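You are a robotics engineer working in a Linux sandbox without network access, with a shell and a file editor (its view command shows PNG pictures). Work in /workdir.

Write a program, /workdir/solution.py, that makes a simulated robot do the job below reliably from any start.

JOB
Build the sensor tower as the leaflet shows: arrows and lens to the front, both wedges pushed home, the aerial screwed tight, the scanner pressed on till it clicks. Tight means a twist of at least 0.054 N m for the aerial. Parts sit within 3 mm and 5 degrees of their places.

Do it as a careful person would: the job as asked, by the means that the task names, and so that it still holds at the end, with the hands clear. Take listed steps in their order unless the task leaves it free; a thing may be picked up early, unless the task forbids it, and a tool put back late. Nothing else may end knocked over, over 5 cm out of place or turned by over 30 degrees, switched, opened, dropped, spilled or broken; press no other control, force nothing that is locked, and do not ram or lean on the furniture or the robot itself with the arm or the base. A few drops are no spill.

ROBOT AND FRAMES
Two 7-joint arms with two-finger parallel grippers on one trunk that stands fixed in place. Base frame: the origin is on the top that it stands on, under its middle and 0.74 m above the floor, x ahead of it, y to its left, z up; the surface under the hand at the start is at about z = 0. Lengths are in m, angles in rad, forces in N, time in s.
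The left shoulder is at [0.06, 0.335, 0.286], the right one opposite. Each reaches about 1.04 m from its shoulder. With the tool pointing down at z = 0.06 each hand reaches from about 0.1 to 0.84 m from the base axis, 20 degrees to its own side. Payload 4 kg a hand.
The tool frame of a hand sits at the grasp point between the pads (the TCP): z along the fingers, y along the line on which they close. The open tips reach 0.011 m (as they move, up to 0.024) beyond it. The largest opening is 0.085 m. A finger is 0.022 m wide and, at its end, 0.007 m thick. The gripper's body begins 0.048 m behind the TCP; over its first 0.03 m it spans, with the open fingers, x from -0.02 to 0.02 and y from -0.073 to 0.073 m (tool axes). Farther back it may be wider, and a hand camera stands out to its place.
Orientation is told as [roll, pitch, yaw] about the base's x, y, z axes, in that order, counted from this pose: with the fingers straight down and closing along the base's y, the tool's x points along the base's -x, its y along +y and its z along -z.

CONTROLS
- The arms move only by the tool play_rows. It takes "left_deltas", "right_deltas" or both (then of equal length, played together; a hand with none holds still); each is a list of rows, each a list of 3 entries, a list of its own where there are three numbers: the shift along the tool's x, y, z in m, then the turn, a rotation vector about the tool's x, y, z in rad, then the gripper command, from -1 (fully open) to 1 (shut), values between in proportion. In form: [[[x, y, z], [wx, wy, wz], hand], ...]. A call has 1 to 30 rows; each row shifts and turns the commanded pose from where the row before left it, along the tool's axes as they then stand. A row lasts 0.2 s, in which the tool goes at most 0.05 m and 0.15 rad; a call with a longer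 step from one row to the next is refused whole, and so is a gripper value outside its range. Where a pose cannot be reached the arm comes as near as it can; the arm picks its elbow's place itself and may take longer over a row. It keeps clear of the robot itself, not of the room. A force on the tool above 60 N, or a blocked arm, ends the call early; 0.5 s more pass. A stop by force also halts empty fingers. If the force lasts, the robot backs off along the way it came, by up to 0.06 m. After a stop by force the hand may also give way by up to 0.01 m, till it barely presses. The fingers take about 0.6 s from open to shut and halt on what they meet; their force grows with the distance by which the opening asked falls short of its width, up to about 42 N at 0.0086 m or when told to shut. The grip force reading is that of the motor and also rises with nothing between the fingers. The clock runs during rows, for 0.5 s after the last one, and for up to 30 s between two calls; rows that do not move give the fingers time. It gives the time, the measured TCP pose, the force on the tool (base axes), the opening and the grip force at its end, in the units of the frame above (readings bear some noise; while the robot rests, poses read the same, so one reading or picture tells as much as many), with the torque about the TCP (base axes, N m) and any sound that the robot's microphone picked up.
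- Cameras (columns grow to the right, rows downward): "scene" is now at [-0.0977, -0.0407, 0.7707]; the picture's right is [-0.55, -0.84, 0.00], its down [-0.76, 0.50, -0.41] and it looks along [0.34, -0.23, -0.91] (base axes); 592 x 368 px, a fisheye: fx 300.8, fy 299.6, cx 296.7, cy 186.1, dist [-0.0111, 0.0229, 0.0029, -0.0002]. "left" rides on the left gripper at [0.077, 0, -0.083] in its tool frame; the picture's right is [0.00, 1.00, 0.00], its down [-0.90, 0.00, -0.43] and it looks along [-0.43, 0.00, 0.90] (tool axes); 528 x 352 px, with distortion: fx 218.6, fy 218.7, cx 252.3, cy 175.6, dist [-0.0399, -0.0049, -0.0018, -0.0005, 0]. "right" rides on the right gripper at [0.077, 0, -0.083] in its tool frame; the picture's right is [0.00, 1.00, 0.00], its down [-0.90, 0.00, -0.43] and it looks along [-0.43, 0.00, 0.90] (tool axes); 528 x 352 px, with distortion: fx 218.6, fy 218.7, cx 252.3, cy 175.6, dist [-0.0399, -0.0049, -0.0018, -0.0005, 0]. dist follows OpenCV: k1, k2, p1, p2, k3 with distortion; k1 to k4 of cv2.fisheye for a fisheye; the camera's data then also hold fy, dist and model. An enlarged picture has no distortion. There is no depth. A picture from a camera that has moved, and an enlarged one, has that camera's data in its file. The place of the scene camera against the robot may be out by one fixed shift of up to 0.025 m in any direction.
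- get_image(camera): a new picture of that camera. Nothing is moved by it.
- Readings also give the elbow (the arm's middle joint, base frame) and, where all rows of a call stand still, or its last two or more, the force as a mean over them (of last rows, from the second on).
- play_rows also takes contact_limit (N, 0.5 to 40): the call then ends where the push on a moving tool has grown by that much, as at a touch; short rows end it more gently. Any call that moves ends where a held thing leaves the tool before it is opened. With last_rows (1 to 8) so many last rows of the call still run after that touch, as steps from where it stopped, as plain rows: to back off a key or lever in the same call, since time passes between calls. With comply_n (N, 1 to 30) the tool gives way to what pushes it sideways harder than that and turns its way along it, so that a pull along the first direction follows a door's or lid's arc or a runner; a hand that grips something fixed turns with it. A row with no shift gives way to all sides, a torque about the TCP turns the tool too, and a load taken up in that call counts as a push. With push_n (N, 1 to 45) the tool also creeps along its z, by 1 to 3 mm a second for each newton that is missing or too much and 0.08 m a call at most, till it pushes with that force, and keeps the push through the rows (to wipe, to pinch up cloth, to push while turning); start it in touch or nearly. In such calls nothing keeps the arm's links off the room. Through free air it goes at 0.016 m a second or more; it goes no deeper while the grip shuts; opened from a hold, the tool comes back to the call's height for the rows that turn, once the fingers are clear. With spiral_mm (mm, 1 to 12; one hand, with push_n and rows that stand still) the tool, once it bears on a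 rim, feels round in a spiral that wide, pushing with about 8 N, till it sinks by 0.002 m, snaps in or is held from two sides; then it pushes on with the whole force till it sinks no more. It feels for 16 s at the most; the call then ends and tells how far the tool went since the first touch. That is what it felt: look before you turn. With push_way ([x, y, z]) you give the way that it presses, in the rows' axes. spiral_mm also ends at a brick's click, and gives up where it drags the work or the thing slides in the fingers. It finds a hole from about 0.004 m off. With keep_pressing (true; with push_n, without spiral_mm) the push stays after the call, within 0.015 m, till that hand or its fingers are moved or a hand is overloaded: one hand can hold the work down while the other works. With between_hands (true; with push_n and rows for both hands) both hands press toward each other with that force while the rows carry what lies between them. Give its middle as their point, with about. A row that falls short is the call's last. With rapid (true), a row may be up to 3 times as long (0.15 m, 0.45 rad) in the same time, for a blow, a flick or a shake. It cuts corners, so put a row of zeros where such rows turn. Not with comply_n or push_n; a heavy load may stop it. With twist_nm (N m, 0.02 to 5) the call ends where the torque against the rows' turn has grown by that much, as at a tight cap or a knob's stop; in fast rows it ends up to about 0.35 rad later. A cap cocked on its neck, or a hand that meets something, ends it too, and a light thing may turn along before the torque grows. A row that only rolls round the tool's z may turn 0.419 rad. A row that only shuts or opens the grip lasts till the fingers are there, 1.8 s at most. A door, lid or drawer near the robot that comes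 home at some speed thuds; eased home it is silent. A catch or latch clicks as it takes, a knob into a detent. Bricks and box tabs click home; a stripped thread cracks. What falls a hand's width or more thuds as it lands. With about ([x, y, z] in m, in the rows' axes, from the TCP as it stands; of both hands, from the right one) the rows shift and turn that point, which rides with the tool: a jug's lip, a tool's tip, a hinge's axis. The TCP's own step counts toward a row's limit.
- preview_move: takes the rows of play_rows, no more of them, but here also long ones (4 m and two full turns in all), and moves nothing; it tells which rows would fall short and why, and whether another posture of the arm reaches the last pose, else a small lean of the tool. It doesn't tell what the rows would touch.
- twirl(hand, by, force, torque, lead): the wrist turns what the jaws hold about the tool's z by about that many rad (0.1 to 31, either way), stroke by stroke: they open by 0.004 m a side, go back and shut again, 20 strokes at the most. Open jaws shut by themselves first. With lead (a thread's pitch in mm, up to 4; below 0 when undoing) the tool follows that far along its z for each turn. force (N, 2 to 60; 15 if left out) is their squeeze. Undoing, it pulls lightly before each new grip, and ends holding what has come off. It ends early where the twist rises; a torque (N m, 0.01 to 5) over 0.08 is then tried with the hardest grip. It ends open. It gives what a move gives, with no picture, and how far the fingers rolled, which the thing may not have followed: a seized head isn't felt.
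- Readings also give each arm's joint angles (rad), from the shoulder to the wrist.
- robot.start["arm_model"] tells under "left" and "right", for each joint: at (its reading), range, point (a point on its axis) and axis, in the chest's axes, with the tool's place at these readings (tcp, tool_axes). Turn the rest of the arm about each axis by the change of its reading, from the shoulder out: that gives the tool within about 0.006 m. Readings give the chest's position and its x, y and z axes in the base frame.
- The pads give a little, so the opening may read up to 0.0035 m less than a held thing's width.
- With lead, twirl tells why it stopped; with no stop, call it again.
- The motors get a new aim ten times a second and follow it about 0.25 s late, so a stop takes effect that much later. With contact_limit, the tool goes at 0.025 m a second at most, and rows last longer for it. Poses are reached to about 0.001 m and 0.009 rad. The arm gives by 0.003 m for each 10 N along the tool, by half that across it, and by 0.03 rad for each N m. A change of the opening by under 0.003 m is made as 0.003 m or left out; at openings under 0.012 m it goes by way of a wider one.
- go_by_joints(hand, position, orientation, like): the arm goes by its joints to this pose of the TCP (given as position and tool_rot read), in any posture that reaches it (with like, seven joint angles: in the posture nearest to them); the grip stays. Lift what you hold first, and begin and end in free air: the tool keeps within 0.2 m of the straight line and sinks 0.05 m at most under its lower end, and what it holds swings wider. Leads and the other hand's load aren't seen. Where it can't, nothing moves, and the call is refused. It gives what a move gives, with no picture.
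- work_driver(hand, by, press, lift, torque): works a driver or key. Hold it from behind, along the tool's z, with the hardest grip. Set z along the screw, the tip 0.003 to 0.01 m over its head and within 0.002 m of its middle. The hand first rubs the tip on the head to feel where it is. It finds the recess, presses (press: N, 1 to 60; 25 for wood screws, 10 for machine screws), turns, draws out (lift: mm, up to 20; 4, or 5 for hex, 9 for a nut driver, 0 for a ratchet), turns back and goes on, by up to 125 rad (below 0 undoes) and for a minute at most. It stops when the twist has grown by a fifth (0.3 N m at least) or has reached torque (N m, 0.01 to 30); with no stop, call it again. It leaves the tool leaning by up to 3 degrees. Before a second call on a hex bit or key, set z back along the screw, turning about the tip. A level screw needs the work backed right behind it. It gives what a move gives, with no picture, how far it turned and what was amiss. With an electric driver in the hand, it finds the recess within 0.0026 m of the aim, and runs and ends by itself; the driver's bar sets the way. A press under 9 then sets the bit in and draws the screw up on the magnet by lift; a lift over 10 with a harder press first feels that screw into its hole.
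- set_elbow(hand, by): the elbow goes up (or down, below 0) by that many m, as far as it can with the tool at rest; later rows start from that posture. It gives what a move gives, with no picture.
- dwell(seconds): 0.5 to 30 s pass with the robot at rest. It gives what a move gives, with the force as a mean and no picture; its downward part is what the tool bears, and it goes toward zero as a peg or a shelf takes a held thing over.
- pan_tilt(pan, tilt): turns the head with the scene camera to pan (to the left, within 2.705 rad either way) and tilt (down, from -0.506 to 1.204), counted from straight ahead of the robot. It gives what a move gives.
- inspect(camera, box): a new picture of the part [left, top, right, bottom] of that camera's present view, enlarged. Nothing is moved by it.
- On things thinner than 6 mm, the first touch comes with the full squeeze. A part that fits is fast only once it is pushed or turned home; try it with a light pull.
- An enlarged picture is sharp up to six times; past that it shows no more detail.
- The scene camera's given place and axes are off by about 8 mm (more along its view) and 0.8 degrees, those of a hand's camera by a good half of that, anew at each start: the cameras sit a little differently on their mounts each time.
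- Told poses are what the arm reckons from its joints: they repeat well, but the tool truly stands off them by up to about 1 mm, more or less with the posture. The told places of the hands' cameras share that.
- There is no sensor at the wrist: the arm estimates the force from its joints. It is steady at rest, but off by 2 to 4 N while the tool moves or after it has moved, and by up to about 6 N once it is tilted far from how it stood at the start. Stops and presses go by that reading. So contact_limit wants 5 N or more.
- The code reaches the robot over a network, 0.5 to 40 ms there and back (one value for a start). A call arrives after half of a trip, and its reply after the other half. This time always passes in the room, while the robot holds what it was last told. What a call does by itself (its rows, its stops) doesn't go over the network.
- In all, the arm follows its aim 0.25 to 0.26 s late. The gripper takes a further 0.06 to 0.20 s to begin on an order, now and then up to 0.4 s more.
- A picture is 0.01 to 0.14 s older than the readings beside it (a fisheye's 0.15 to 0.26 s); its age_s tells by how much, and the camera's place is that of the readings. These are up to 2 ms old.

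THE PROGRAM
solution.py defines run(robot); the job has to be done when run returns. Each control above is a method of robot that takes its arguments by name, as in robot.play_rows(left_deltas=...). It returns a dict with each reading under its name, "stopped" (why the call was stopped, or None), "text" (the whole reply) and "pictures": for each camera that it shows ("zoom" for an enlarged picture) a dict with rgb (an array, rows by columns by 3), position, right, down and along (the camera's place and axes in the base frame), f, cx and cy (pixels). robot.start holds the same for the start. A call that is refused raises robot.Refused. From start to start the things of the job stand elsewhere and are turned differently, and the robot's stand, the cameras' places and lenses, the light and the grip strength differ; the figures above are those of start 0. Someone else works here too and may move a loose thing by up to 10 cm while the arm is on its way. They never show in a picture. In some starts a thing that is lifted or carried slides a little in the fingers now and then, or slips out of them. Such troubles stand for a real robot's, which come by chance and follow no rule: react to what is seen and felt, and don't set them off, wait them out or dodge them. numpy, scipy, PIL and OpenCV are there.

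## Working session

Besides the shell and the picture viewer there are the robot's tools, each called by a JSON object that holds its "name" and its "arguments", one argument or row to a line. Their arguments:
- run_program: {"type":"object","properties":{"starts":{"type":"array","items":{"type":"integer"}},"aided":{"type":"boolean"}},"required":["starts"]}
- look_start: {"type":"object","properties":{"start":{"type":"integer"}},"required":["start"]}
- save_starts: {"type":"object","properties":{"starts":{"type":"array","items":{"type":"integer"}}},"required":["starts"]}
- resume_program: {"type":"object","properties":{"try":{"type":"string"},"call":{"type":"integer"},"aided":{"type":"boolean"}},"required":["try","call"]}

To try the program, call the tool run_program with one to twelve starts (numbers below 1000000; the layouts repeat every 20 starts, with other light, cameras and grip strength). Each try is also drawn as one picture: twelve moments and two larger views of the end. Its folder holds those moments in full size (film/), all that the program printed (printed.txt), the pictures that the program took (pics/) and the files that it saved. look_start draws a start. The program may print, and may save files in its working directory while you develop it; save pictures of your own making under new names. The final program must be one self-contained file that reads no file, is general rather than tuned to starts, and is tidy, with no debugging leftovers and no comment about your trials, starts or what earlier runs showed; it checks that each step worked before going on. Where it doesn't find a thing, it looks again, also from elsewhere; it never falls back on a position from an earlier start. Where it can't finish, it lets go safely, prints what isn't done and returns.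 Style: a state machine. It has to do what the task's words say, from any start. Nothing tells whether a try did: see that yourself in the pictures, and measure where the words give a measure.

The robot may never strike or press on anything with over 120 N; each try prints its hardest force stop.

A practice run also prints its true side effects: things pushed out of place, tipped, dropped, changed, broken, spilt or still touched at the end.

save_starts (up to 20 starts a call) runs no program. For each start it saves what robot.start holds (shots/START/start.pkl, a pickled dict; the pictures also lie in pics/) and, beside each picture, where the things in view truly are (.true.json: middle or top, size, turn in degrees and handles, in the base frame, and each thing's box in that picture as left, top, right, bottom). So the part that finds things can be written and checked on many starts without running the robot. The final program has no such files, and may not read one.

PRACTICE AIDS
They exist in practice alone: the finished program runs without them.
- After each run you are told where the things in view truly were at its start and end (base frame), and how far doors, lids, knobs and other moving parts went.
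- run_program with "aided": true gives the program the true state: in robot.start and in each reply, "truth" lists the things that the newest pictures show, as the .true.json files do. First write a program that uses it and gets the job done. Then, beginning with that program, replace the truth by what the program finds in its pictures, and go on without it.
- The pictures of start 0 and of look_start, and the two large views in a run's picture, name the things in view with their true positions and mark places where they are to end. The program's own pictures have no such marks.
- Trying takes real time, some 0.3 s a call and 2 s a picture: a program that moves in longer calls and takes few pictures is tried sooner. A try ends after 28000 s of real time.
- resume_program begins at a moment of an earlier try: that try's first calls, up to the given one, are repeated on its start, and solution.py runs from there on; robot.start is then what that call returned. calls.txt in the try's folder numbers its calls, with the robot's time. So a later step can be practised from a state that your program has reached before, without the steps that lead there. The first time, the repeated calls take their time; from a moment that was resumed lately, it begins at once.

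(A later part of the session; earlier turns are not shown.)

```bash
cd /workdir && cat dev/c_vision.py dev/d_arm.py
```

```text
# ---------------------------------------------------------------- vision
# "Items" are lists of (shape, pose). "Hiders" are items that may stand in the way of the view.

# Ranges of log(red/green), log(green/blue) and log(brightness), counted from those of the table top.
COLOURS = {
    "blue": ((-9, 0.1), (-9, -0.36), (-9, 9)),
    "red": ((0.14, 9), (-0.45, 0.08), (-9, 9)),
    "yellow": ((-0.2, 0.36), (0.4, 9), (-9, 9)),
    "cream": ((-0.15, 0.3), (-0.05, 9), (-0.9, 9)),
    "brass": ((0.05, 0.7), (0.22, 9), (-9, 9)),
    "orange": ((0.2, 9), (0.0, 9), (-9, 9)),
    "wood": ((0.09, 0.5), (0.08, 0.55), (-9, 9)),
    "black": ((-0.25, 0.2), (-0.42, 0.2), (-9, -0.65)),
    "white": ((-0.15, 0.12), (-0.3, 0.1), (-0.5, 9)),
    "grey": ((-0.12, 0.06), (-0.25, -0.035), (-0.7, 9)),
}
Fit = collections.namedtuple("Fit", "T weight support")


def placed(items, T):
    return [(shape, T @ P) for shape, P in items]


def hidden(points, eye, hiders):
    """Which points a hider keeps from the eye."""
    hit = np.zeros(len(points), bool)
    sight = points - eye
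    for shape, T in hiders:
        to = apply(T, shape.middle) - eye
        along = np.clip(sight @ to / (sight * sight).sum(1), 0, 1)
        near = ~hit & (np.linalg.norm(sight * along[:, None] - to, axis=1) < shape.radius)
        if near.any():
            back = inv(T)
            hit[near] = shape.blocks(apply(back, points[near]), apply(back, eye))
    return hit


class View:
    """An undistorted picture, the pose of its camera, and the robot's parts that may be in it."""

    def __init__(self, picture, mount=HERE):
        self.rgb = np.float32(picture["rgb"])
        axes = np.array([picture["right"], picture["down"], picture["along"]], float).T
        self.told = frame(picture["position"], Rotation.from_matrix(axes).as_matrix())
        self.f, self.centre = picture["f"], np.array([picture["cx"], picture["cy"]])
        self.size = np.array(self.rgb.shape[1::-1])
        self.T = self.told @ mount
        self.eye = self.T[:3, 3]
        self.maps, self.robot = {}, []

    def local(self, points):
        return (points - self.eye) @ self.T[:3, :3]

    def project(self, points):
        local = self.local(points)
        return self.centre + self.f * local[..., :2] / np.maximum(local[..., 2:], 1e-3)

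    def shows(self, points):
        uv = self.project(points)
        return np.all((uv > 3) & (uv < self.size - 4), axis=-1)

    def cast(self, uv, height):
        """The points at this height that these pixels show."""
        rays = np.c_[(uv - self.centre) / self.f, np.ones(len(uv))] @ self.T[:3, :3].T
        return self.eye + rays * (height - self.eye[2]) / np.minimum(rays[:, 2:], -1e-3)

    def scale(self, point):
        """The size of a pixel at this point."""
        return np.linalg.norm(point - self.eye) / self.f

    def tones(self):
        """Two hues and the brightness, counted from those of the table top nearby."""
        log = np.log(cv2.GaussianBlur(self.rgb, (0, 0), 1.0) + 4)
        tones = np.dstack([log[..., 0] - log[..., 1], log[..., 1] - log[..., 2], log.mean(2)])
        usual = np.float32([0.08, 0.15, 4.9])
        pale = tones[np.all(np.abs(tones - usual) < (0.2, 0.2, 0.7), axis=2)]
        pale = np.vstack([pale, np.tile(usual, (500, 1))])
        tones -= np.median(pale[pale[:, 2] >= np.median(pale[:, 2])], axis=0)
        small = tones[::8, ::8]
        bare = np.float32(np.all(np.abs(small) < (0.08, 0.07, 0.9), axis=2))
        total = cv2.GaussianBlur(np.dstack([small * bare[..., None], bare]), (0, 0), 7)
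        return tones - cv2.resize(total[..., :3] / (total[..., 3:] + 0.02), tuple(self.size))

    def colour(self, name):
        """A map from -1 to 1 of where this colour is."""
        if name not in self.maps:
            low, high = np.float32(COLOURS[name]).T
            soft = np.float32([0.04, 0.02 if name == "grey" else 0.05, 0.15])
            self.maps[name] = np.clip((np.minimum(self.tones - low, high - self.tones) / soft).min(2), -1, 1)
        return self.maps[name]

    def covered(self, items, colours=COLOURS):
        """A mask of the pixels taken up by the robot and by what has these colours in the items."""
        mask = np.zeros(self.rgb.shape[:2], np.uint8)
        prisms = [(prism, T) for shape, T in items for prism in shape.prisms if prism.colour in colours]
        for prism, T in prisms + [(prism, T) for shape, T in self.robot for prism in shape.prisms]:
            ends = [np.c_[prism.rings[0], np.full(len(prism.rings[0]), z)] for z in (prism.low, prism.high)]
            points = apply(T, np.vstack(ends) @ prism.axes.T)
            if self.local(points)[:, 2].min() > 0.005:
                cv2.fillConvexPoly(mask, cv2.convexHull(np.int32(self.project(points))), 1)
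        return cv2.dilate(mask, np.ones((5, 5), np.uint8)) > 0

    def news(self, colour, known):
        """A map from -1 to 1 of how much each pixel speaks for a thing of this colour besides the known ones."""
        seen = self.colour(colour)
        seen = np.where(self.covered(known), np.maximum(seen, -0.5), seen)
        return np.float32(np.where(self.covered(known, (colour, "grey", "white")), np.minimum(seen, 0.1), seen))

    def edges(self, items, hiders=(), spacing=6):
        """Points on the edges that show, the ways out of the things there, and which are on a silhouette."""
        found, hiders = [], [*hiders, *self.robot]
        for k, (shape, T) in enumerate(items):
            eye = apply(inv(T), self.eye)
            point, run, out, rim = shape.outline(spacing * self.scale(apply(T, shape.middle)), eye)
            point, run, out = apply(T, point), run @ T[:3, :3].T, out @ T[:3, :3].T
            sight = unit(self.eye - point)
            good = self.shows(point) & (np.abs((run * sight).sum(1)) < 0.96)
            good[good] = ~hidden((point + MM * sight)[good], self.eye, [*items[:k], *items[k + 1:], *hiders])
            found.append((point[good], run[good], out[good], rim[good]))
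        return [np.concatenate(column) for column in zip(*found)]

    def steps(self, uv, normal, reach):
        """The places and weights of the four clearest steps of colour across each of these pixels."""
        across = np.arange(-reach - 3, reach + 4, 1.0)
        profile = 0
        for aside in (-3, -1.5, 0, 1.5, 3):
            at = np.float32((uv + aside * normal[:, ::-1] * (1, -1))[:, None] + across[:, None] * normal[:, None])
            profile += cv2.remap(self.rgb, at[..., 0], at[..., 1], cv2.INTER_LINEAR, None, cv2.BORDER_REPLICATE) / 5
        slope = ndimage.gaussian_filter1d(profile, 1.0, axis=1, order=1)
        level = ndimage.gaussian_filter1d(profile, 2.0, axis=1)
        hue = np.cross(slope, unit(level + 10))
        size = np.sqrt((slope ** 2).sum(2) + 3 * (hue ** 2).sum(2))
        a, b, c = size[:, 2:-4], size[:, 3:-3], size[:, 4:-2]
        contrast = b / (level[:, 3:-3].mean(2) + 30)
        weight = np.where((b > a) & (b >= c), contrast ** 2 / (contrast ** 2 + 0.04 ** 2), 0)
        at = across[3:-3] + np.clip(0.5 * (a - c) / (a - 2 * b + c - 1e-9), -0.5, 0.5)
        best = np.argsort(-weight, axis=1)[:, :4]
        return np.take_along_axis(at, best, 1), np.take_along_axis(weight, best, 1)

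    def pulls(self, items, T, span, hiders):
        """For each point on the edges of the items in the frame T: how it moves across its edge as the frame
        moves, the steps of colour near it, and whether it is on a silhouette."""
        point, run, _, rim = self.edges(placed(items, T), hiders)
        if len(point) < 4:
            return np.zeros((0, 6)), np.zeros((0, 4)), np.zeros((0, 4)), np.zeros(0)
        uv, local = self.project(point), self.local(point)
        normal = unit(self.project(point + 1e-4 * run) - uv)[:, ::-1] * (1, -1)
        pull = np.c_[normal, -(normal * local[:, :2]).sum(1) / local[:, 2]] * self.f / local[:, 2:]
        pull = pull @ self.T[:3, :3].T @ T[:3, :3]
        return np.c_[pull, np.cross(apply(inv(T), point), pull)], *self.steps(uv, normal, span), rim

    def probes(self, items, hiders=()):
        """Groups of (colour, points, weight): the faces that show, and a band round the first item."""
        points, colours, hiders = [], [], [*hiders, *self.robot]
        for k, (shape, T) in enumerate(items):
            point, normal, colour = shape.skin
            eye = apply(inv(T), self.eye)
            good = (normal * unit(eye - point)).sum(1) > 0.25
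            good &= (colour != "grey") | (normal @ T[2, :3] > 0.7)
            point, colour = (point + 0.02 * MM * normal)[good], colour[good]
            good = ~shape.blocks(point, eye)
            good &= ~hidden(apply(T, point), self.eye, [*items[:k], *items[k + 1:], *hiders])
            points.append(apply(T, point[good]))
            colours.append(colour[good])
        points, colours = np.vstack(points), np.concatenate(colours)
        shape, T = items[0]
        groups = [(name, points[colours == name], 1.0 if name == shape.colour else 0.25)
                  for name in np.unique(colours) if np.sum(colours == name) >= 3]
        eye = apply(inv(T), self.eye)
        point, _, out, rim = shape.outline(shape.radius / 6, eye)
        band = (point + out * (2 * MM + shape.radius / 25))[rim]
        beyond = band + unit(band - eye) * 2 * shape.radius
        band = apply(T, band[~shape.blocks(beyond, eye)])
        return groups + [(shape.colour, band[~hidden(band, self.eye, [*items[1:], *hiders])], -0.7)]

    def rate(self, groups, shifts, mask=None):
        """How well the colours suit the probes, from -1 to 1, at each of these shifts."""
        total = np.zeros(len(shifts))
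        for name, points, weight in groups:
            points = points[::1 + len(points) // 120]
            if len(points):
                uv = np.float32(self.project(points + shifts[:, None]))
                found = self.colour(name) if mask is None else np.where(mask, np.float32(0), self.colour(name))
                total += weight * cv2.remap(found, uv[..., 0], uv[..., 1], cv2.INTER_LINEAR).mean(1)
        return total / sum(abs(weight) for _, _, weight in groups)

    def likeness(self, items, hiders=(), band=True):
        """How well the picture's colours suit the items where they stand, from -1 to 1."""
        groups = [(name, points[self.shows(points)], weight) for name, points, weight in self.probes(items, hiders)]
        groups = [group for group in groups if len(group[1]) >= 3 and (band or group[2] > 0)]
        return self.rate(groups, np.zeros((1, 3)))[0] if any(group[2] > 0 for group in groups) else 0.0

    def guesses(self, items, yaws, allowed, mask):
        """The likeliest poses of the items, standing on the table where that is allowed, by colour alone."""
        shape = items[0][0]
        marked = np.uint8((self.colour(shape.colour) > 0) & ~mask)
        marked = cv2.morphologyEx(marked, cv2.MORPH_OPEN, np.ones((3, 3), np.uint8))
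        pitch = min(max(2.5 * MM, shape.radius / 12), 8 * MM)
        spots = self.cast(np.argwhere(marked)[:, ::-1], shape.middle[2])[:, :2]
        spots = np.unique(np.round(spots[allowed(spots)] / pitch), axis=0)
        rated = []
        for group in patches(spots, int(shape.radius / 2 / pitch), (0.25 * shape.radius / pitch) ** 2):
            shifts = np.c_[(group - group.mean(0)) * pitch, np.zeros(len(group))]
            for yaw in yaws:
                T = flat(*group.mean(0) * pitch, 0, yaw * DEG) @ shift(*-shape.middle[:2])
                score = self.rate(self.probes(placed(items, T)), shifts, mask)
                rated.append((score.max(), shift(*shifts[score.argmax()]) @ T))
        return distinct(rated, 4, 0.1, shape.radius / 2, 25 * DEG)


def distinct(rated, count, least, distance, angle):
    """The best poses of these pairs of a score and a pose, each this far from the others."""
    chosen = []
    for score, T in sorted(rated, key=lambda pair: -pair[0]):
        if len(chosen) < count and score > least and all(np.any(np.array(apart(T, B)) > (distance, angle)) for B in chosen):
            chosen.append(T)
    return chosen


def fit(views, items, start, slack, reach, hiders=()):
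    """Moves the items' common frame from `start` till their edges lie on those of the pictures.
    `slack` is how far it may be off in each of its six ways; `reach` how far off an edge is looked for."""
    T, slack = start, np.array(slack)
    pixels = max(4.0, reach / views[0].scale(apply(start @ items[0][1], items[0][0].middle)))
    for span in np.geomspace(pixels, 3, 2 + int(math.log2(pixels / 3))).round():
        J, at, strength, rim = map(np.concatenate, zip(*(view.pulls(items, T, span, hiders) for view in views)))
        if len(J) < 8:
            return Fit(start, np.zeros((6, 6)), 0.0)
        prior, step = np.diag(slack ** -2.0), np.zeros(6)
        for spread in np.geomspace(span / 2, max(0.7, span / 6), 10):
            share = strength * np.exp(-0.5 * ((at - (J @ step)[:, None]) / spread) ** 2)
            total = share.sum(1)
            trust = 0.3 * total / (total + 0.3) * strength.max(1) / spread ** 2
            weight = J.T @ (J * trust[:, None])
            wish = J.T @ (trust * (share * at).sum(1) / (total + 1e-9))
            step = np.linalg.solve(weight + prior, wish - prior @ offset(start, T))
        T = moved(T, step)
    support = np.average(np.minimum(total / 0.4, 1), weights=(0.3 + rim) * np.linalg.norm(J * slack, axis=1))
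    return Fit(T, weight, support)


def strongest(fits):
    return max(fits, key=lambda each: each.support)


def patches(cells, margin, least):
    """Splits grid cells into connected patches, each grown by a margin; small ones are left out."""
    if not len(cells):
        return []
    corner = cells.min(0) - margin - 1
    cells = np.int32(cells - corner)
    grid = np.zeros(cells.max(0) + margin + 2, bool)
    grid[tuple(cells.T)] = True
    labels, count = ndimage.label(ndimage.binary_dilation(grid, iterations=margin))
    sizes = ndimage.sum_labels(grid, labels, range(1, count + 1))
    found = [np.argwhere(labels == k + 1) + corner for k in np.argsort(-sizes)[:8] if sizes[k] >= least]
    return [patch[::1 + len(patch) // 4000] for patch in found]


class Heap:
    """Tries a shape in all ways on top of the known things, to explain what else the pictures show."""

    PITCH, CELLS = 0.003, 600  # the grid of the known things' heights, centred on the robot
    FACES = [turn(x=angle * DEG) for angle in (0, 90, 180, 270)] + [turn(y=angle * DEG) for angle in (90, 270)]

    def __init__(self, views, shape, known):
        self.views, self.shape, self.chance = views, shape, np.random.default_rng(0)
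        self.heights = np.zeros((self.CELLS, self.CELLS))
        points = np.vstack([apply(T, each.cloud) for each, T in known])
        np.maximum.at(self.heights, self.cells(points), points[:, 2])
        self.heights = ndimage.minimum_filter(self.heights, 3)
        skins = [(prism.colour, prism.skin(shape.radius / 6)) for prism in shape.prisms if prism.solid]
        self.skins = {colour: np.vstack([skin for name, skin in skins if name == colour]) - np.r_[shape.middle, 0, 0, 0]
                      for colour, _ in skins}
        self.feet = np.vstack([shape.wire - shape.middle, *(skin[:, :3] for skin in self.skins.values())])
        self.maps = [{colour: view.news(colour, known) for colour in self.skins} for view in views]

    def cells(self, points):
        cells = np.clip(np.int32(points[..., :2] / self.PITCH + self.CELLS / 2), 0, self.CELLS - 1)
        return cells[..., 0], cells[..., 1]

    def lay(self, R, spots):
        """Lowers the shape, in each of these turns, over each of these spots; gives its middles and the scores."""
        middles = np.c_[spots, np.zeros(len(spots))]
        feet = self.feet @ R.transpose(0, 2, 1) + middles[:, None]
        middles[:, 2] = (self.heights[self.cells(feet)] - feet[..., 2]).max(1)
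        score = np.zeros(len(R))
        for colour, skin in self.skins.items():
            points, normals = skin[:, :3] @ R.transpose(0, 2, 1) + middles[:, None], skin[:, 3:] @ R.transpose(0, 2, 1)
            telling = (normals[..., 2] > 0.5) | (colour != "grey")
            for view, maps in zip(self.views, self.maps):
                uv = np.float32(view.project(points))
                facing = np.maximum((normals @ unit(view.eye - middles)[..., None])[..., 0], 0) * telling
                score += (facing * cv2.remap(maps[colour], uv[..., 0], uv[..., 1], cv2.INTER_LINEAR)).sum(1)
        return middles, 4 * score / len(self.views) / sum(map(len, self.skins.values()))

    def guesses(self, centre, reach):
        """The likeliest poses about this far from the centre, refined by trial from many first turns."""
        found, size = [], self.shape.radius
        for face, yaw in itertools.product(self.FACES, range(0, 360, 30)):
            R, spot, score = (turn(z=yaw * DEG) @ face)[:3, :3], np.array(centre[:2]), -np.inf
            steps = [(0.05, reach / 2, min(1000, 100 + int(20 * (reach / size) ** 2)))]
            steps += [(0.3 * part, 0.25 * size * part, 40) for part in np.geomspace(1, 0.06, 14)]
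            for angle, distance, count in steps:
                turns = Rotation.from_rotvec(self.chance.normal(0, angle, (count, 3)) * self.chance.random((count, 1)))
                turns = turns.as_matrix() @ R
                middles, scores = self.lay(turns, spot + self.chance.normal(0, distance, (count, 2)))
                k = scores.argmax()
                if scores[k] > score:
                    R, spot, score, middle = turns[k], middles[k, :2], scores[k], middles[k]
            found.append((score, frame(middle, R) @ shift(*-self.shape.middle)))
        trace_heap(found)  #DBG
        return distinct(found, 20, 0.03, size / 8, 10 * DEG)


# ---------------------------------------------------------------- the robot

COLUMN = Shape(Prism("grey", disc(53), 0, 45), block(-70, 72, -23, 23, 45, 112),
               Prism("grey", [(12, 110), (-40, 110), (-200, 720), (-150, 720)], -23, 23, "y"))
STANDS = Shape(*(prism for y in (-330, 330)  # with the margin that the robot keeps from itself
                 for prism in (Prism("grey", disc(60, 60, y), 0, 230), block(0, 120, y - 75, y + 75, 230, 345))))


def hand_at(T, gap):
    return [(fingers(round(gap / MM)), T), (PALM, T)]


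class Chain:
    """The kinematics of one arm, for many postures at once."""

    UPPER, FORE, WRIST = 0.4208, 0.3143, 0.3095
    MARGINS = np.array([0.1, 0.1, 0.1, 0.04, 0.1, 0.08, 0.2])

    def __init__(self, model, chest):
        self.zero, self.limits = np.array(model["at"]), np.array(model["range"]).T
        self.points, self.axes = apply(chest, model["point"]), unit(np.array(model["axis"]) @ chest[:3, :3].T)
        self.tool = chest @ frame(model["tcp"], Rotation.from_matrix(np.array(model["tool_axes"]).T).as_matrix())

    def forward(self, q):
        """The tool's poses, and a point on each joint's axis with that axis."""
        R, t = np.tile(np.eye(3), (len(q), 1, 1)), np.zeros((len(q), 3))
        points, axes = [], []
        for point, axis, angle in zip(self.points, self.axes, (q - self.zero).T):
            points.append(R @ point + t)
            axes.append(R @ axis)
            R = R @ Rotation.from_rotvec(angle[:, None] * axis).as_matrix()
            t = points[-1] - R @ point
        T = np.tile(HERE, (len(q), 1, 1))
        T[:, :3, :3], T[:, :3, 3] = R, t
        return T @ self.tool, np.stack(points, 1), np.stack(axes, 1)

    def inverse(self, goals, swivel=0.0):
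        """Elbow-up postures for these poses with the upper arm rolled by `swivel`, and which are reached."""
        goals = np.array(goals)
        wrist = goals[:, :3, 3] - self.WRIST * goals[:, :3, 2] - self.points[1]
        span = np.clip(np.linalg.norm(wrist, axis=1), 0.15, 0.73)
        q = np.zeros((len(goals), 7))
        q[:, 0] = np.arctan2(wrist[:, 1], wrist[:, 0]) * self.axes[0, 2]
        q[:, 1] = (np.arctan2(np.hypot(wrist[:, 0], wrist[:, 1]), wrist[:, 2])
                   - np.arccos((self.UPPER ** 2 + span ** 2 - self.FORE ** 2) / (2 * self.UPPER * span)))
        q[:, 2] = swivel
        q[:, 3] = np.arccos((span ** 2 - self.UPPER ** 2 - self.FORE ** 2) / (2 * self.UPPER * self.FORE))
        q[:, 5] = math.pi - q[:, 1] - q[:, 3]
        T, _, axes = self.forward(q)
        q[:, 6] = np.arctan2((np.cross(T[:, :3, 0], goals[:, :3, 0]) * axes[:, 6]).sum(1),
                             (T[:, :3, 0] * goals[:, :3, 0]).sum(1))
        free = [0, 1, 3, 4, 5, 6]
        for _ in range(14):
            T, points, axes = self.forward(q)
            twist = Rotation.from_matrix(goals[:, :3, :3] @ T[:, :3, :3].transpose(0, 2, 1)).as_rotvec()
            error = np.c_[goals[:, :3, 3] - T[:, :3, 3], 0.3 * twist]
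            if np.abs(error).max() < 1e-4:
                break
            J = np.concatenate([np.cross(axes, T[:, None, :3, 3] - points), 0.3 * axes], axis=2)[:, free]
            step = np.linalg.solve(J @ J.transpose(0, 2, 1) + 1e-5 * np.eye(6), J @ error[..., None])[..., 0]
            q[:, free] += step * np.minimum(1, 0.5 / (np.abs(step).max(1, keepdims=True) + 1e-9))
        q = wrap(q)
        inside = np.all((q > self.limits[0] + self.MARGINS) & (q < self.limits[1] - self.MARGINS), axis=1)
        return q, inside & (np.abs(error).max(1) < 1e-3)

    def links(self, q):
        """Balls round the upper arm and the forearm."""
        points = self.forward(q)[1]
        centres = np.vstack([np.linspace(points[:, a], points[:, b], 8)[2 if a == 1 else 1:].reshape(-1, 3)
                             for a, b in ((1, 3), (3, 5))])
        return np.c_[centres, np.full(len(centres), 0.06)]


class Arm:
    """One arm with its gripper and camera. `aim` is the pose that it was last told to take."""

    SWIVELS = (0.0, 0.5, -0.5)
    PARKED = np.array([0.0, -0.45, 0.0, 1.65, 0.0, 0.65, 0.0])

    def __init__(self, link, name):
        self.link, self.name = link, name
        start = link.robot.start
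        self.chain = Chain(start["arm_model"][name], frame(start["chest position"], np.array(start["chest axes"]).T))
        self.aim, self.lens, self.mount = self.T, inv(self.T) @ View(start["pictures"][name]).told, HERE
        self.grip = 1.0 if self.reading("grip_force") > 5 else 1 - 2 * min(self.gap / FULL_GAP, 1)

    def reading(self, key):
        return np.array(self.link.reply[f"{self.name}_{key}"])

    @property
    def T(self):
        axes = Rotation.from_euler("xyz", self.reading("tool_rot")).as_matrix()
        return frame(self.reading("position"), axes) @ DOWN

    @property
    def q(self):
        return self.reading("joint angles")

    @property
    def gap(self):
        return float(self.reading("finger_gap"))

    @property
    def force(self):
        return self.reading("ft_force")

    def play(self, poses, **options):
        """Plays a row to each of these poses; true if they all ran."""
        for first in range(0, len(poses), 30):
            path = [self.aim, *poses[first:first + 30]]
            rows = [[*offset(A, B).reshape(2, 3).tolist(), self.grip] for A, B in zip(path, path[1:])]
            reply = self.link.call("play_rows", **{self.name + "_deltas": rows}, **options)
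            self.aim = self.T if "push_n" in options else path[-1]
            if reply["stopped"]:
                passed = [T for A, B in zip(path, path[1:]) for T in line(A, B, 0.3 * MM)]
                self.aim = min(passed, key=lambda T: np.linalg.norm((T - self.T)[:3, 3]))
                if apart(self.aim, self.T)[0] > 0.002:
                    self.aim = self.T
                return False
            note("      error", O6(self.aim, self.T))  #DBG
        return True

    def glide(self, *legs, **options):
        """Goes in straight lines; each leg is a pose and the step to take towards it in a row."""
        poses = [self.aim]
        for goal, step in legs:
            poses += line(poses[-1], goal, step)[1:]
        return self.play(poses[1:], **options)

    def stand(self, rows, **options):
        return self.play([self.aim] * rows, **options)

    def set_gap(self, gap):
        self.grip = float(1 - 2 * min(gap / FULL_GAP, 1))
        self.stand(1)

    def swing(self, q):
        """Goes by the joints to this posture; true if it got there."""
        goal = self.chain.forward(q[None])[0][0]
        angles = Rotation.from_matrix((goal @ DOWN)[:3, :3]).as_euler("xyz")
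        reply = self.link.call("go_by_joints", hand=self.name, position=goal[:3, 3].tolist(),
                               orientation=angles.tolist(), like=q.tolist())
        self.aim = self.T if reply["stopped"] else goal
        return not reply["stopped"]

    def look(self, points=None):
        """A picture from the hand, enlarged on these points, and the tool's pose in it."""
        view = self.link.enlarge(self.name, self.T @ self.lens @ self.mount, self.mount, points)
        view.tool = view.told @ inv(self.lens)
        view.robot = [*hand_at(view.tool, self.gap), (STANDS, HERE)]
        return view


class Link:
    """The calls to the robot, with its last readings, and whether a click has been heard."""

    def __init__(self, robot):
        self.robot, self.reply, self.clicked = robot, robot.start, False
        self.lenses = {name: (p["f"], np.array([p["cx"], p["cy"]]), np.array(p["rgb"].shape[1::-1]))
                       for name, p in robot.start["pictures"].items()}

    def call(self, control, **arguments):
        self.reply = getattr(self.robot, control)(**arguments)
        self.clicked |= any(word in str(self.reply.get("heard")) for word in ("snap", "click"))
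        trace_call(self, control, arguments)  #DBG
        return self.reply

    def enlarge(self, camera, T, mount, points):
        """An undistorted picture round these points from the camera at T; with none, of all that it sees."""
        f, centre, size = self.lenses[camera]
        middle, half = size / 2, size / 2
        if points is not None:
            local = apply(inv(T), points)
            uv = local[:, :2] / np.maximum(local[:, 2:], 0.02)
            if camera == "scene":
                radius = np.linalg.norm(uv, axis=1, keepdims=True) + 1e-9
                uv *= np.arctan(radius) / radius
            uv = np.clip(centre + f * uv, 0, size)
            middle = (uv.max(0) + uv.min(0)) / 2
            shape = np.ones(2) if camera == "scene" else size / size[1]
            half = np.minimum(shape * max(28, (np.ptp(uv, axis=0) / shape).max() / 2 + 6), size / 2)
            middle = np.clip(middle, half, size - half)
        box = np.r_[middle - half, middle + half].round().astype(int).tolist()
        reply = self.robot.inspect(camera=camera, box=box)
        view = View(reply["pictures"]["zoom"], mount)
        trace_view(self, camera, view, reply)  #DBG
        return view
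```

```bash
cd /workdir && cat dev/e_world.py
```

```text
# ---------------------------------------------------------------- the workplace and the planning

# The table top with the walls behind it and to its left, in the table's frame.
ROOM = Shape(block(-900, 500, -900, 700, -200, 0), block(400, 600, -900, 700, 0, 1500),
             block(-900, 600, 600, 800, 0, 1500))
HOVER = 0.07  # how far back from a grip the hand stands to look
LIFT = 0.055  # how far a part is lifted before it is carried
PICK_SPARE, DROP_SPARE = 0.016, 0.008  # how much wider than the part the fingers open
Stop = collections.namedtuple("Stop", "T q swivel")
Goal = collections.namedtuple("Goal", "T near over turn cost")  # turn: against the seat; None on the table
Plan = collections.namedtuple("Plan", "arm grip pick place goal")


class Trouble(Exception):
    """Something didn't go as planned."""


class Part:
    """A part of the kit. T is where it lies while it is loose; `spot` where it sits on the base once built in."""

    def __init__(self, name, kind, seat, mates, berth):
        self.name, self.kind, self.shape = name, KINDS[kind], KINDS[kind].shape
        self.seat, self.mates, self.berth = seat, mates, berth
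        self.T, self.spot, self.done = None, None, False
        self.leads = []  # where it is to be looked for: pairs of a place and a reach
        self.doubts = collections.Counter()  # how often each pair of an arm and a grip has failed on it

    def lose(self, T):
        """Forgets where the part is; it was last at T."""
        self.T, self.spot, self.berth, self.done = None, None, None, False
        self.leads = [(apply(T, self.shape.middle) * (1, 1, 0.5), 0.1)]


def balls_of(poses, local):
    """Balls carried along by each of these poses."""
    return np.vstack([np.c_[apply(T, local[:, :3]), local[:, 3]] for T in poses])


def clearance(balls, items):
    """The least distance, up to 0.03, between the balls and the items."""
    least = 0.03
    for shape, T in items:
        local, margin = apply(inv(T), balls[:, :3]), balls[:, 3:] + max(least, 0)
        near = np.all((local > shape.box[0] - margin) & (local < shape.box[1] + margin), axis=1)
        if near.any():
            least = min(least, shape.distance(local[near], balls[near, 3]).min())
    return least


class World:
    """What is known of the things on the table, and the moves that keep clear of them."""

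    def __init__(self, arms):
        self.arms = arms
        self.table = self.leaflet = self.holder = self.base = None
        self.parts = [Part(*step) for step in STEPS]

    def tower(self, names=None, skip=None):
        """The base and what is built in, in the base's frame."""
        named = [("base", BASE, HERE)] + [(p.name, p.shape, p.spot) for p in self.parts
                                          if p.spot is not None and p is not skip]
        return [(shape, T) for name, shape, T in named if names is None or name in names]

    def stock(self):
        """What still stands in the holder, and the holder, in the holder's frame."""
        return [(HOLDER, HERE)] + [(p.shape, p.berth) for p in self.parts if p.berth is not None]

    def set_holder(self, T):
        self.holder = levelled(T)
        for part in self.parts:
            if part.berth is not None:
                part.T = self.holder @ part.berth

    def around(self, skip=None):
        """All things on the table but the tower and the part to skip."""
        things = [(COLUMN, HERE), (LEAFLET, self.leaflet), (HOLDER, self.holder)]
        things += [(p.shape, p.T) for p in self.parts if p is not skip and p.spot is None]
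        return [(shape, T) for shape, T in things if T is not None]

    def things(self, skip=None):
        return self.around(skip) + (placed(self.tower(skip=skip), self.base) if self.base is not None else [])

    def on_table(self, spots):
        return np.all(np.abs(spots - self.table[:2, 3]) < (0.4, 0.6), axis=1)

    def hand_room(self, poses, gaps, skip=None, load=(), extra=()):
        """The clearance of a hand with its load at these poses."""
        local = np.vstack([fingers(round(gap / MM)).wire for gap in gaps] + [apply(T, s.wire) for s, T in load])
        balls = balls_of(poses, np.vstack([bare(local), HAND_BALLS]))
        return clearance(balls, [(ROOM, self.table), (STANDS, HERE), *self.things(skip), *extra])

    def arm_room(self, arm, q, parked=True):
        """The clearance of an arm in these postures from the room and from the other arm."""
        def body(chain, q):
            return np.vstack([chain.links(q), balls_of(chain.forward(q)[0], HAND_BALLS)])

        other = self.arms[arm is self.arms[0]]
        mine, theirs = body(arm.chain, q), body(other.chain, (other.PARKED if parked else other.q)[None])
        between = np.linalg.norm(mine[:, None, :3] - theirs[:, :3], axis=2) - mine[:, 3:] - theirs[:, 3]
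        fixed = [(ROOM, self.table), (COLUMN, HERE), (LEAFLET, self.leaflet)]
        return min(between.min() - 0.02, clearance(arm.chain.links(q), fixed), clearance(mine, fixed[:1]) + 0.01)

    def stops(self, arm, chains):
        """For each chain of poses, a Stop at its first pose if the arm reaches all of them alike, else None."""
        chains = np.array(chains)
        found = [None] * len(chains)
        for swivel in arm.SWIVELS:
            todo = [k for k, stop in enumerate(found) if stop is None]
            if todo:
                q, ok = arm.chain.inverse(chains[todo].reshape(-1, 4, 4), swivel)
                q, ok = q.reshape(len(todo), -1, 7), ok.reshape(len(todo), -1)
                for k, postures, reached in zip(todo, q, ok):
                    if reached.all() and np.ptp(postures, axis=0).max() < 1.2:
                        found[k] = Stop(chains[k, 0], postures[0], swivel)
        return found

    def posture(self, arm, T, swivel=0.0):
        for each in (swivel, *arm.SWIVELS):
            q, ok = arm.chain.inverse([T], each)
            if ok[0]:
                return q[0]
        return None

    def vantages(self, arm, target, distance, count):
        """Postures, as unlike as can be, in which the hand's camera faces the target from this far."""
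        tools = [turn(z=yaw * DEG) @ DOWN for yaw in range(0, 360, 15)]
        tools = [shift(*target - apply(T @ arm.lens, (0, 0, distance))) @ T for T in tools]
        found = [stop.q for stop in self.stops(arm, [[T] for T in tools]) if stop and abs(stop.q[6]) < 2.2
                 and min(self.hand_room([stop.T], [FULL_GAP]), self.arm_room(arm, stop.q[None])) > 0.02]
        found.sort(key=lambda q: q[6])
        return [found[k] for k in np.unique(np.linspace(0, len(found) - 1, count).astype(int))] if found else []

    def seat(self, part, S, base):
        """The part's goal in the tower, with its poses just before it goes in and above the whole tower."""
        T = base @ part.seat @ S
        way = T[:3, :3] @ part.kind.way
        near = shift(*-way * (part.kind.entries[0] + 5 * MM) + UP * (abs(way[2]) < 0.5) * MM) @ T
        top = max(apply(P, shape.corners)[:, 2].max() for shape, P in self.tower(skip=part) if shape is not AERIAL)
        return Goal(T, near, shift(z=max(0.0, top + 0.018 - near[2, 3])) @ near, S, 0.0)

    def free_spots(self, part, count=8):
        """Places on the table, handy for both arms, where the part can be put down."""
        spots = np.mgrid[0.1:0.55:0.03, -0.5:0.52:0.03].reshape(2, -1).T
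        spots = spots[np.all(np.abs(spots - self.table[:2, 3]) < (0.3, 0.5), axis=1)]
        balls = np.c_[spots, np.full(len(spots), 0.02), np.full(len(spots), part.shape.radius)]
        room = np.min([shape.distance(apply(inv(T), balls[:, :3]), balls[:, 3])
                       for shape, T in [(STANDS, HERE), *self.things(part)]], axis=0)
        reach = np.array([np.linalg.norm(spots - arm.chain.points[1, :2], axis=1) for arm in self.arms])
        costs = np.abs(reach - 0.42).min(0) + 2 * np.maximum(reach.max(0) - 0.62, 0) - 6 * np.minimum(room, 0.06)
        chosen = []
        for k in np.argsort(costs):
            if room[k] > 0.005 and all(np.linalg.norm(spots[k] - spot) > 0.06 for spot, _ in chosen):
                chosen.append((spots[k], 2 * costs[k]))
        return chosen[:count]

    def pick_room(self, part, T, width):
        return self.hand_room(line(T, T @ shift(z=-HOVER), 0.012), [width, min(width + PICK_SPARE, FULL_GAP)], part)

    def picks(self, part, lies, arm, grips):
        """The pairs of a grip and a Stop with which this arm reaches the part where it lies."""
        starts = part.kind.turns if part.kind.round else [HERE]
        tools = [(grip, lies @ S @ grip.T) for grip in grips for S in starts]
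        tools = [(grip, T) for grip, T in tools if lean_of(T @ DOWN) < STEEPEST]
        stops = self.stops(arm, [(T, T @ shift(z=-HOVER), shift(z=LIFT) @ T) for _, T in tools])
        return [(grip, stop) for (grip, _), stop in zip(tools, stops) if stop]

    def places(self, arm, grips, goals):
        """For each grip, the pairs of a goal and a Stop with which this arm reaches it."""
        tools = [(grip, goal) for grip in grips for goal in goals if lean_of(goal.T @ grip.T @ DOWN) < STEEPEST]
        stops = self.stops(arm, [[P @ grip.T for P in goal[:3]] + [goal.T @ grip.T @ shift(z=-HOVER)]
                                 for grip, goal in tools])
        found = collections.defaultdict(list)
        for (grip, goal), stop in zip(tools, stops):
            if stop:
                found[grip].append((goal, stop))
        return found

    def plans(self, part, picks, goals, active):
        """Yields the workable ways from these picks, given for each arm, to these goals, the best first."""
        def effort(stop):
            lean = lean_of(stop.T @ DOWN)
            return 1.5 * lean + 0.25 * (lean > 0.1) + abs(stop.swivel) + 2 * max(0, 0.9 - stop.q[3])

        def room(plan, stop):
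            if id(stop) not in rooms:
                width = plan.grip.width
                if stop is plan.pick:
                    hand = self.pick_room(part, stop.T, width) - 0.5 * MM
                else:
                    poses = [*line(stop.T, stop.T @ shift(z=-HOVER), 0.012), *line(stop.T, plan.goal.near @ plan.grip.T)]
                    hand = self.hand_room(poses, [width, min(width + DROP_SPARE, FULL_GAP)], part)
                rooms[id(stop)] = min(hand, self.arm_room(plan.arm, stop.q[None]))
            return rooms[id(stop)]

        rooms, queue = {}, []
        for arm, reached in zip(self.arms, picks):
            places = self.places(arm, list(dict.fromkeys(grip for grip, _ in reached)), goals)
            for grip, pick in reached:
                fixed = (grip.cost + 0.5 * part.doubts[arm, grip] + 0.3 * (arm is not active)
                         + effort(pick) + 0.05 * np.abs(pick.q - arm.q).max())
                for goal, place in places[grip]:
                    cost = (fixed + goal.cost + effort(place) + 0.15 * np.abs(place.q - pick.q).max()
                            + 0.2 * abs(place.q[6]) * (part.shape is AERIAL))
                    queue.append((cost, len(queue), False, Plan(arm, grip, pick, place, goal)))
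        heapq.heapify(queue)
        while queue:
            cost, number, checked, plan = heapq.heappop(queue)
            if checked:
                yield plan
            elif room(plan, plan.pick) > 0 and room(plan, plan.place) > 0.3 * MM:
                tight = sum(max(0, 0.008 - room(plan, stop)) for stop in (plan.pick, plan.place))
                heapq.heappush(queue, (cost + 80 * tight, number, True, plan))

    def seats(self, part):
        return [self.seat(part, S, self.base) for S in part.kind.turns]

    def entry(self, part, T):
        """The goal that a part at T is lined up with and how far it is from that; else None and infinity."""
        goal = min(self.seats(part), key=lambda goal: apart(goal.T, T)[1])
        by = offset(goal.T, T)
        short = -by[:3] @ part.kind.way
        if np.linalg.norm(by[:3] + short * part.kind.way) > 0.004 or np.linalg.norm(by[3:]) > 10 * DEG:
            return None, math.inf
        return goal, abs(short)

    def in_place(self, part, T):
        """Whether a part at T sits in its place."""
        goal = self.entry(part, T)[0]
        if goal is None:
            return False
        distance, angle = apart(goal.T, T)
        return distance < 0.0025 and (lean_of(T) if part.kind.round else angle) < 4 * DEG

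    def landings(self, part, poses):
        """Goals on the table for a part that is to lie in one of these ways."""
        found = [(flat(*spot, 0, yaw * DEG) @ T, cost) for spot, cost in self.free_spots(part)
                 for yaw in range(0, 360, 30) for T in poses]
        return [Goal(T, shift(z=0.01) @ T, shift(z=LIFT) @ T, None, cost) for T, cost in found]

    def direct(self, part, lies, active):
        """Yields the ways to take the part from where it lies straight to its seat."""
        picks = [self.picks(part, lies, arm, part.kind.grips) for arm in self.arms]
        return self.plans(part, picks, self.seats(part), active)

    def staged(self, part, active):
        """Yields the ways to put the part down where it is easier to take, or nearer to upright."""
        kind = part.kind
        picks = [[(grip, stop) for grip, stop in self.picks(part, part.T, arm, kind.all_grips)
                  if self.pick_room(part, stop.T, grip.width) > 0.5 * MM] for arm in self.arms]
        for rest in np.argsort(kind.turnings):
            poses = [kind.rests[rest] @ S for S in (kind.turns if kind.round and rest else [HERE])]
            fit = [[(grip, stop) for grip, stop in reached if any(kind.usable(T, grip) for T in poses)]
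                   for reached in picks]
            fit = [sorted(reached, key=lambda pair: lean_of(pair[1].T @ DOWN))[:12] for reached in fit]
            if not any(fit) or np.isinf(kind.turnings[rest]):
                continue
            tried = set()
            for plan in self.plans(part, fit, self.landings(part, poses[::2]), active):
                if id(plan.goal) not in tried and len(tried) < 25:
                    tried.add(id(plan.goal))
                    if rest or next(self.direct(part, plan.goal.T, plan.arm), None):
                        yield plan

    def onward(self, part, arm, grip, goals):
        """The best way to one of these goals for a part that is in the hand, or None."""
        picks = [[(grip, Stop(arm.T, arm.q, 0.0))] * (each is arm) for each in self.arms]
        return next(self.plans(part, picks, goals, arm), None)

    def route(self, arm, goal, gap, part=None, load=()):
        """Postures that lead from the arm's own to `goal` in straight lines of the joints, or None."""
        rooms = {}

        def room(a, b):
            key = (*a, *b)
            if key not in rooms:
                q = np.linspace(a, b, 2 + int(np.abs(b - a) @ (0.7, 0.7, 0.4, 0.6, 0.3, 0.35, 0.12) / 0.02))
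                rooms[key] = min(self.hand_room(arm.chain.forward(q)[0], [gap], part, load),
                                 self.arm_room(arm, q, parked=False) + 0.01)
            return rooms[key]

        def raised(q):
            T = arm.chain.forward(q[None])[0][0]
            above, ok = arm.chain.inverse([shift(z=z) @ T for z in (0.03, 0.07, 0.12, 0.2)], q[2])
            return [[]] + [[p] for p in above[ok] if np.abs(p - q).max() < 1.2]

        start = arm.q
        margins = [min(0.016, room(q, q) - 2 * MM) for q in (start, goal)]
        routes = []
        for (i, first), (j, last) in itertools.product(enumerate(raised(start)), enumerate(raised(goal))):
            middle = ((first or [start])[0] + (last or [goal])[0]) / 2
            bends = [(0, 0), (-0.15, 0), (-0.35, 0), (-0.35, 0.4), (-0.35, -0.4), (-0.7, 0)]
            for k, (shoulder, elbow) in enumerate(bends):
                via = middle + (0, shoulder, 0, elbow, 0, -shoulder - elbow, 0)
                if k == 0 or np.all((via > arm.chain.limits[0] + 0.05) & (via < arm.chain.limits[1] - 0.05)):
                    routes.append((i + j + bool(i) + bool(j) + 2.5 * k, first, [via] * bool(k), last))
        for _, first, via, last in sorted(routes, key=lambda route: route[0]):
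            path = [start, *first, *via, *last, goal]
            least = [0.016] * (len(path) - 1)
            least[0] = margins[0]
            least[-1] = min(least[-1], margins[1])
            if all(room(a, b) > margin for a, b, margin in zip(path, path[1:], least)):
                return path[1:]
        return None
```

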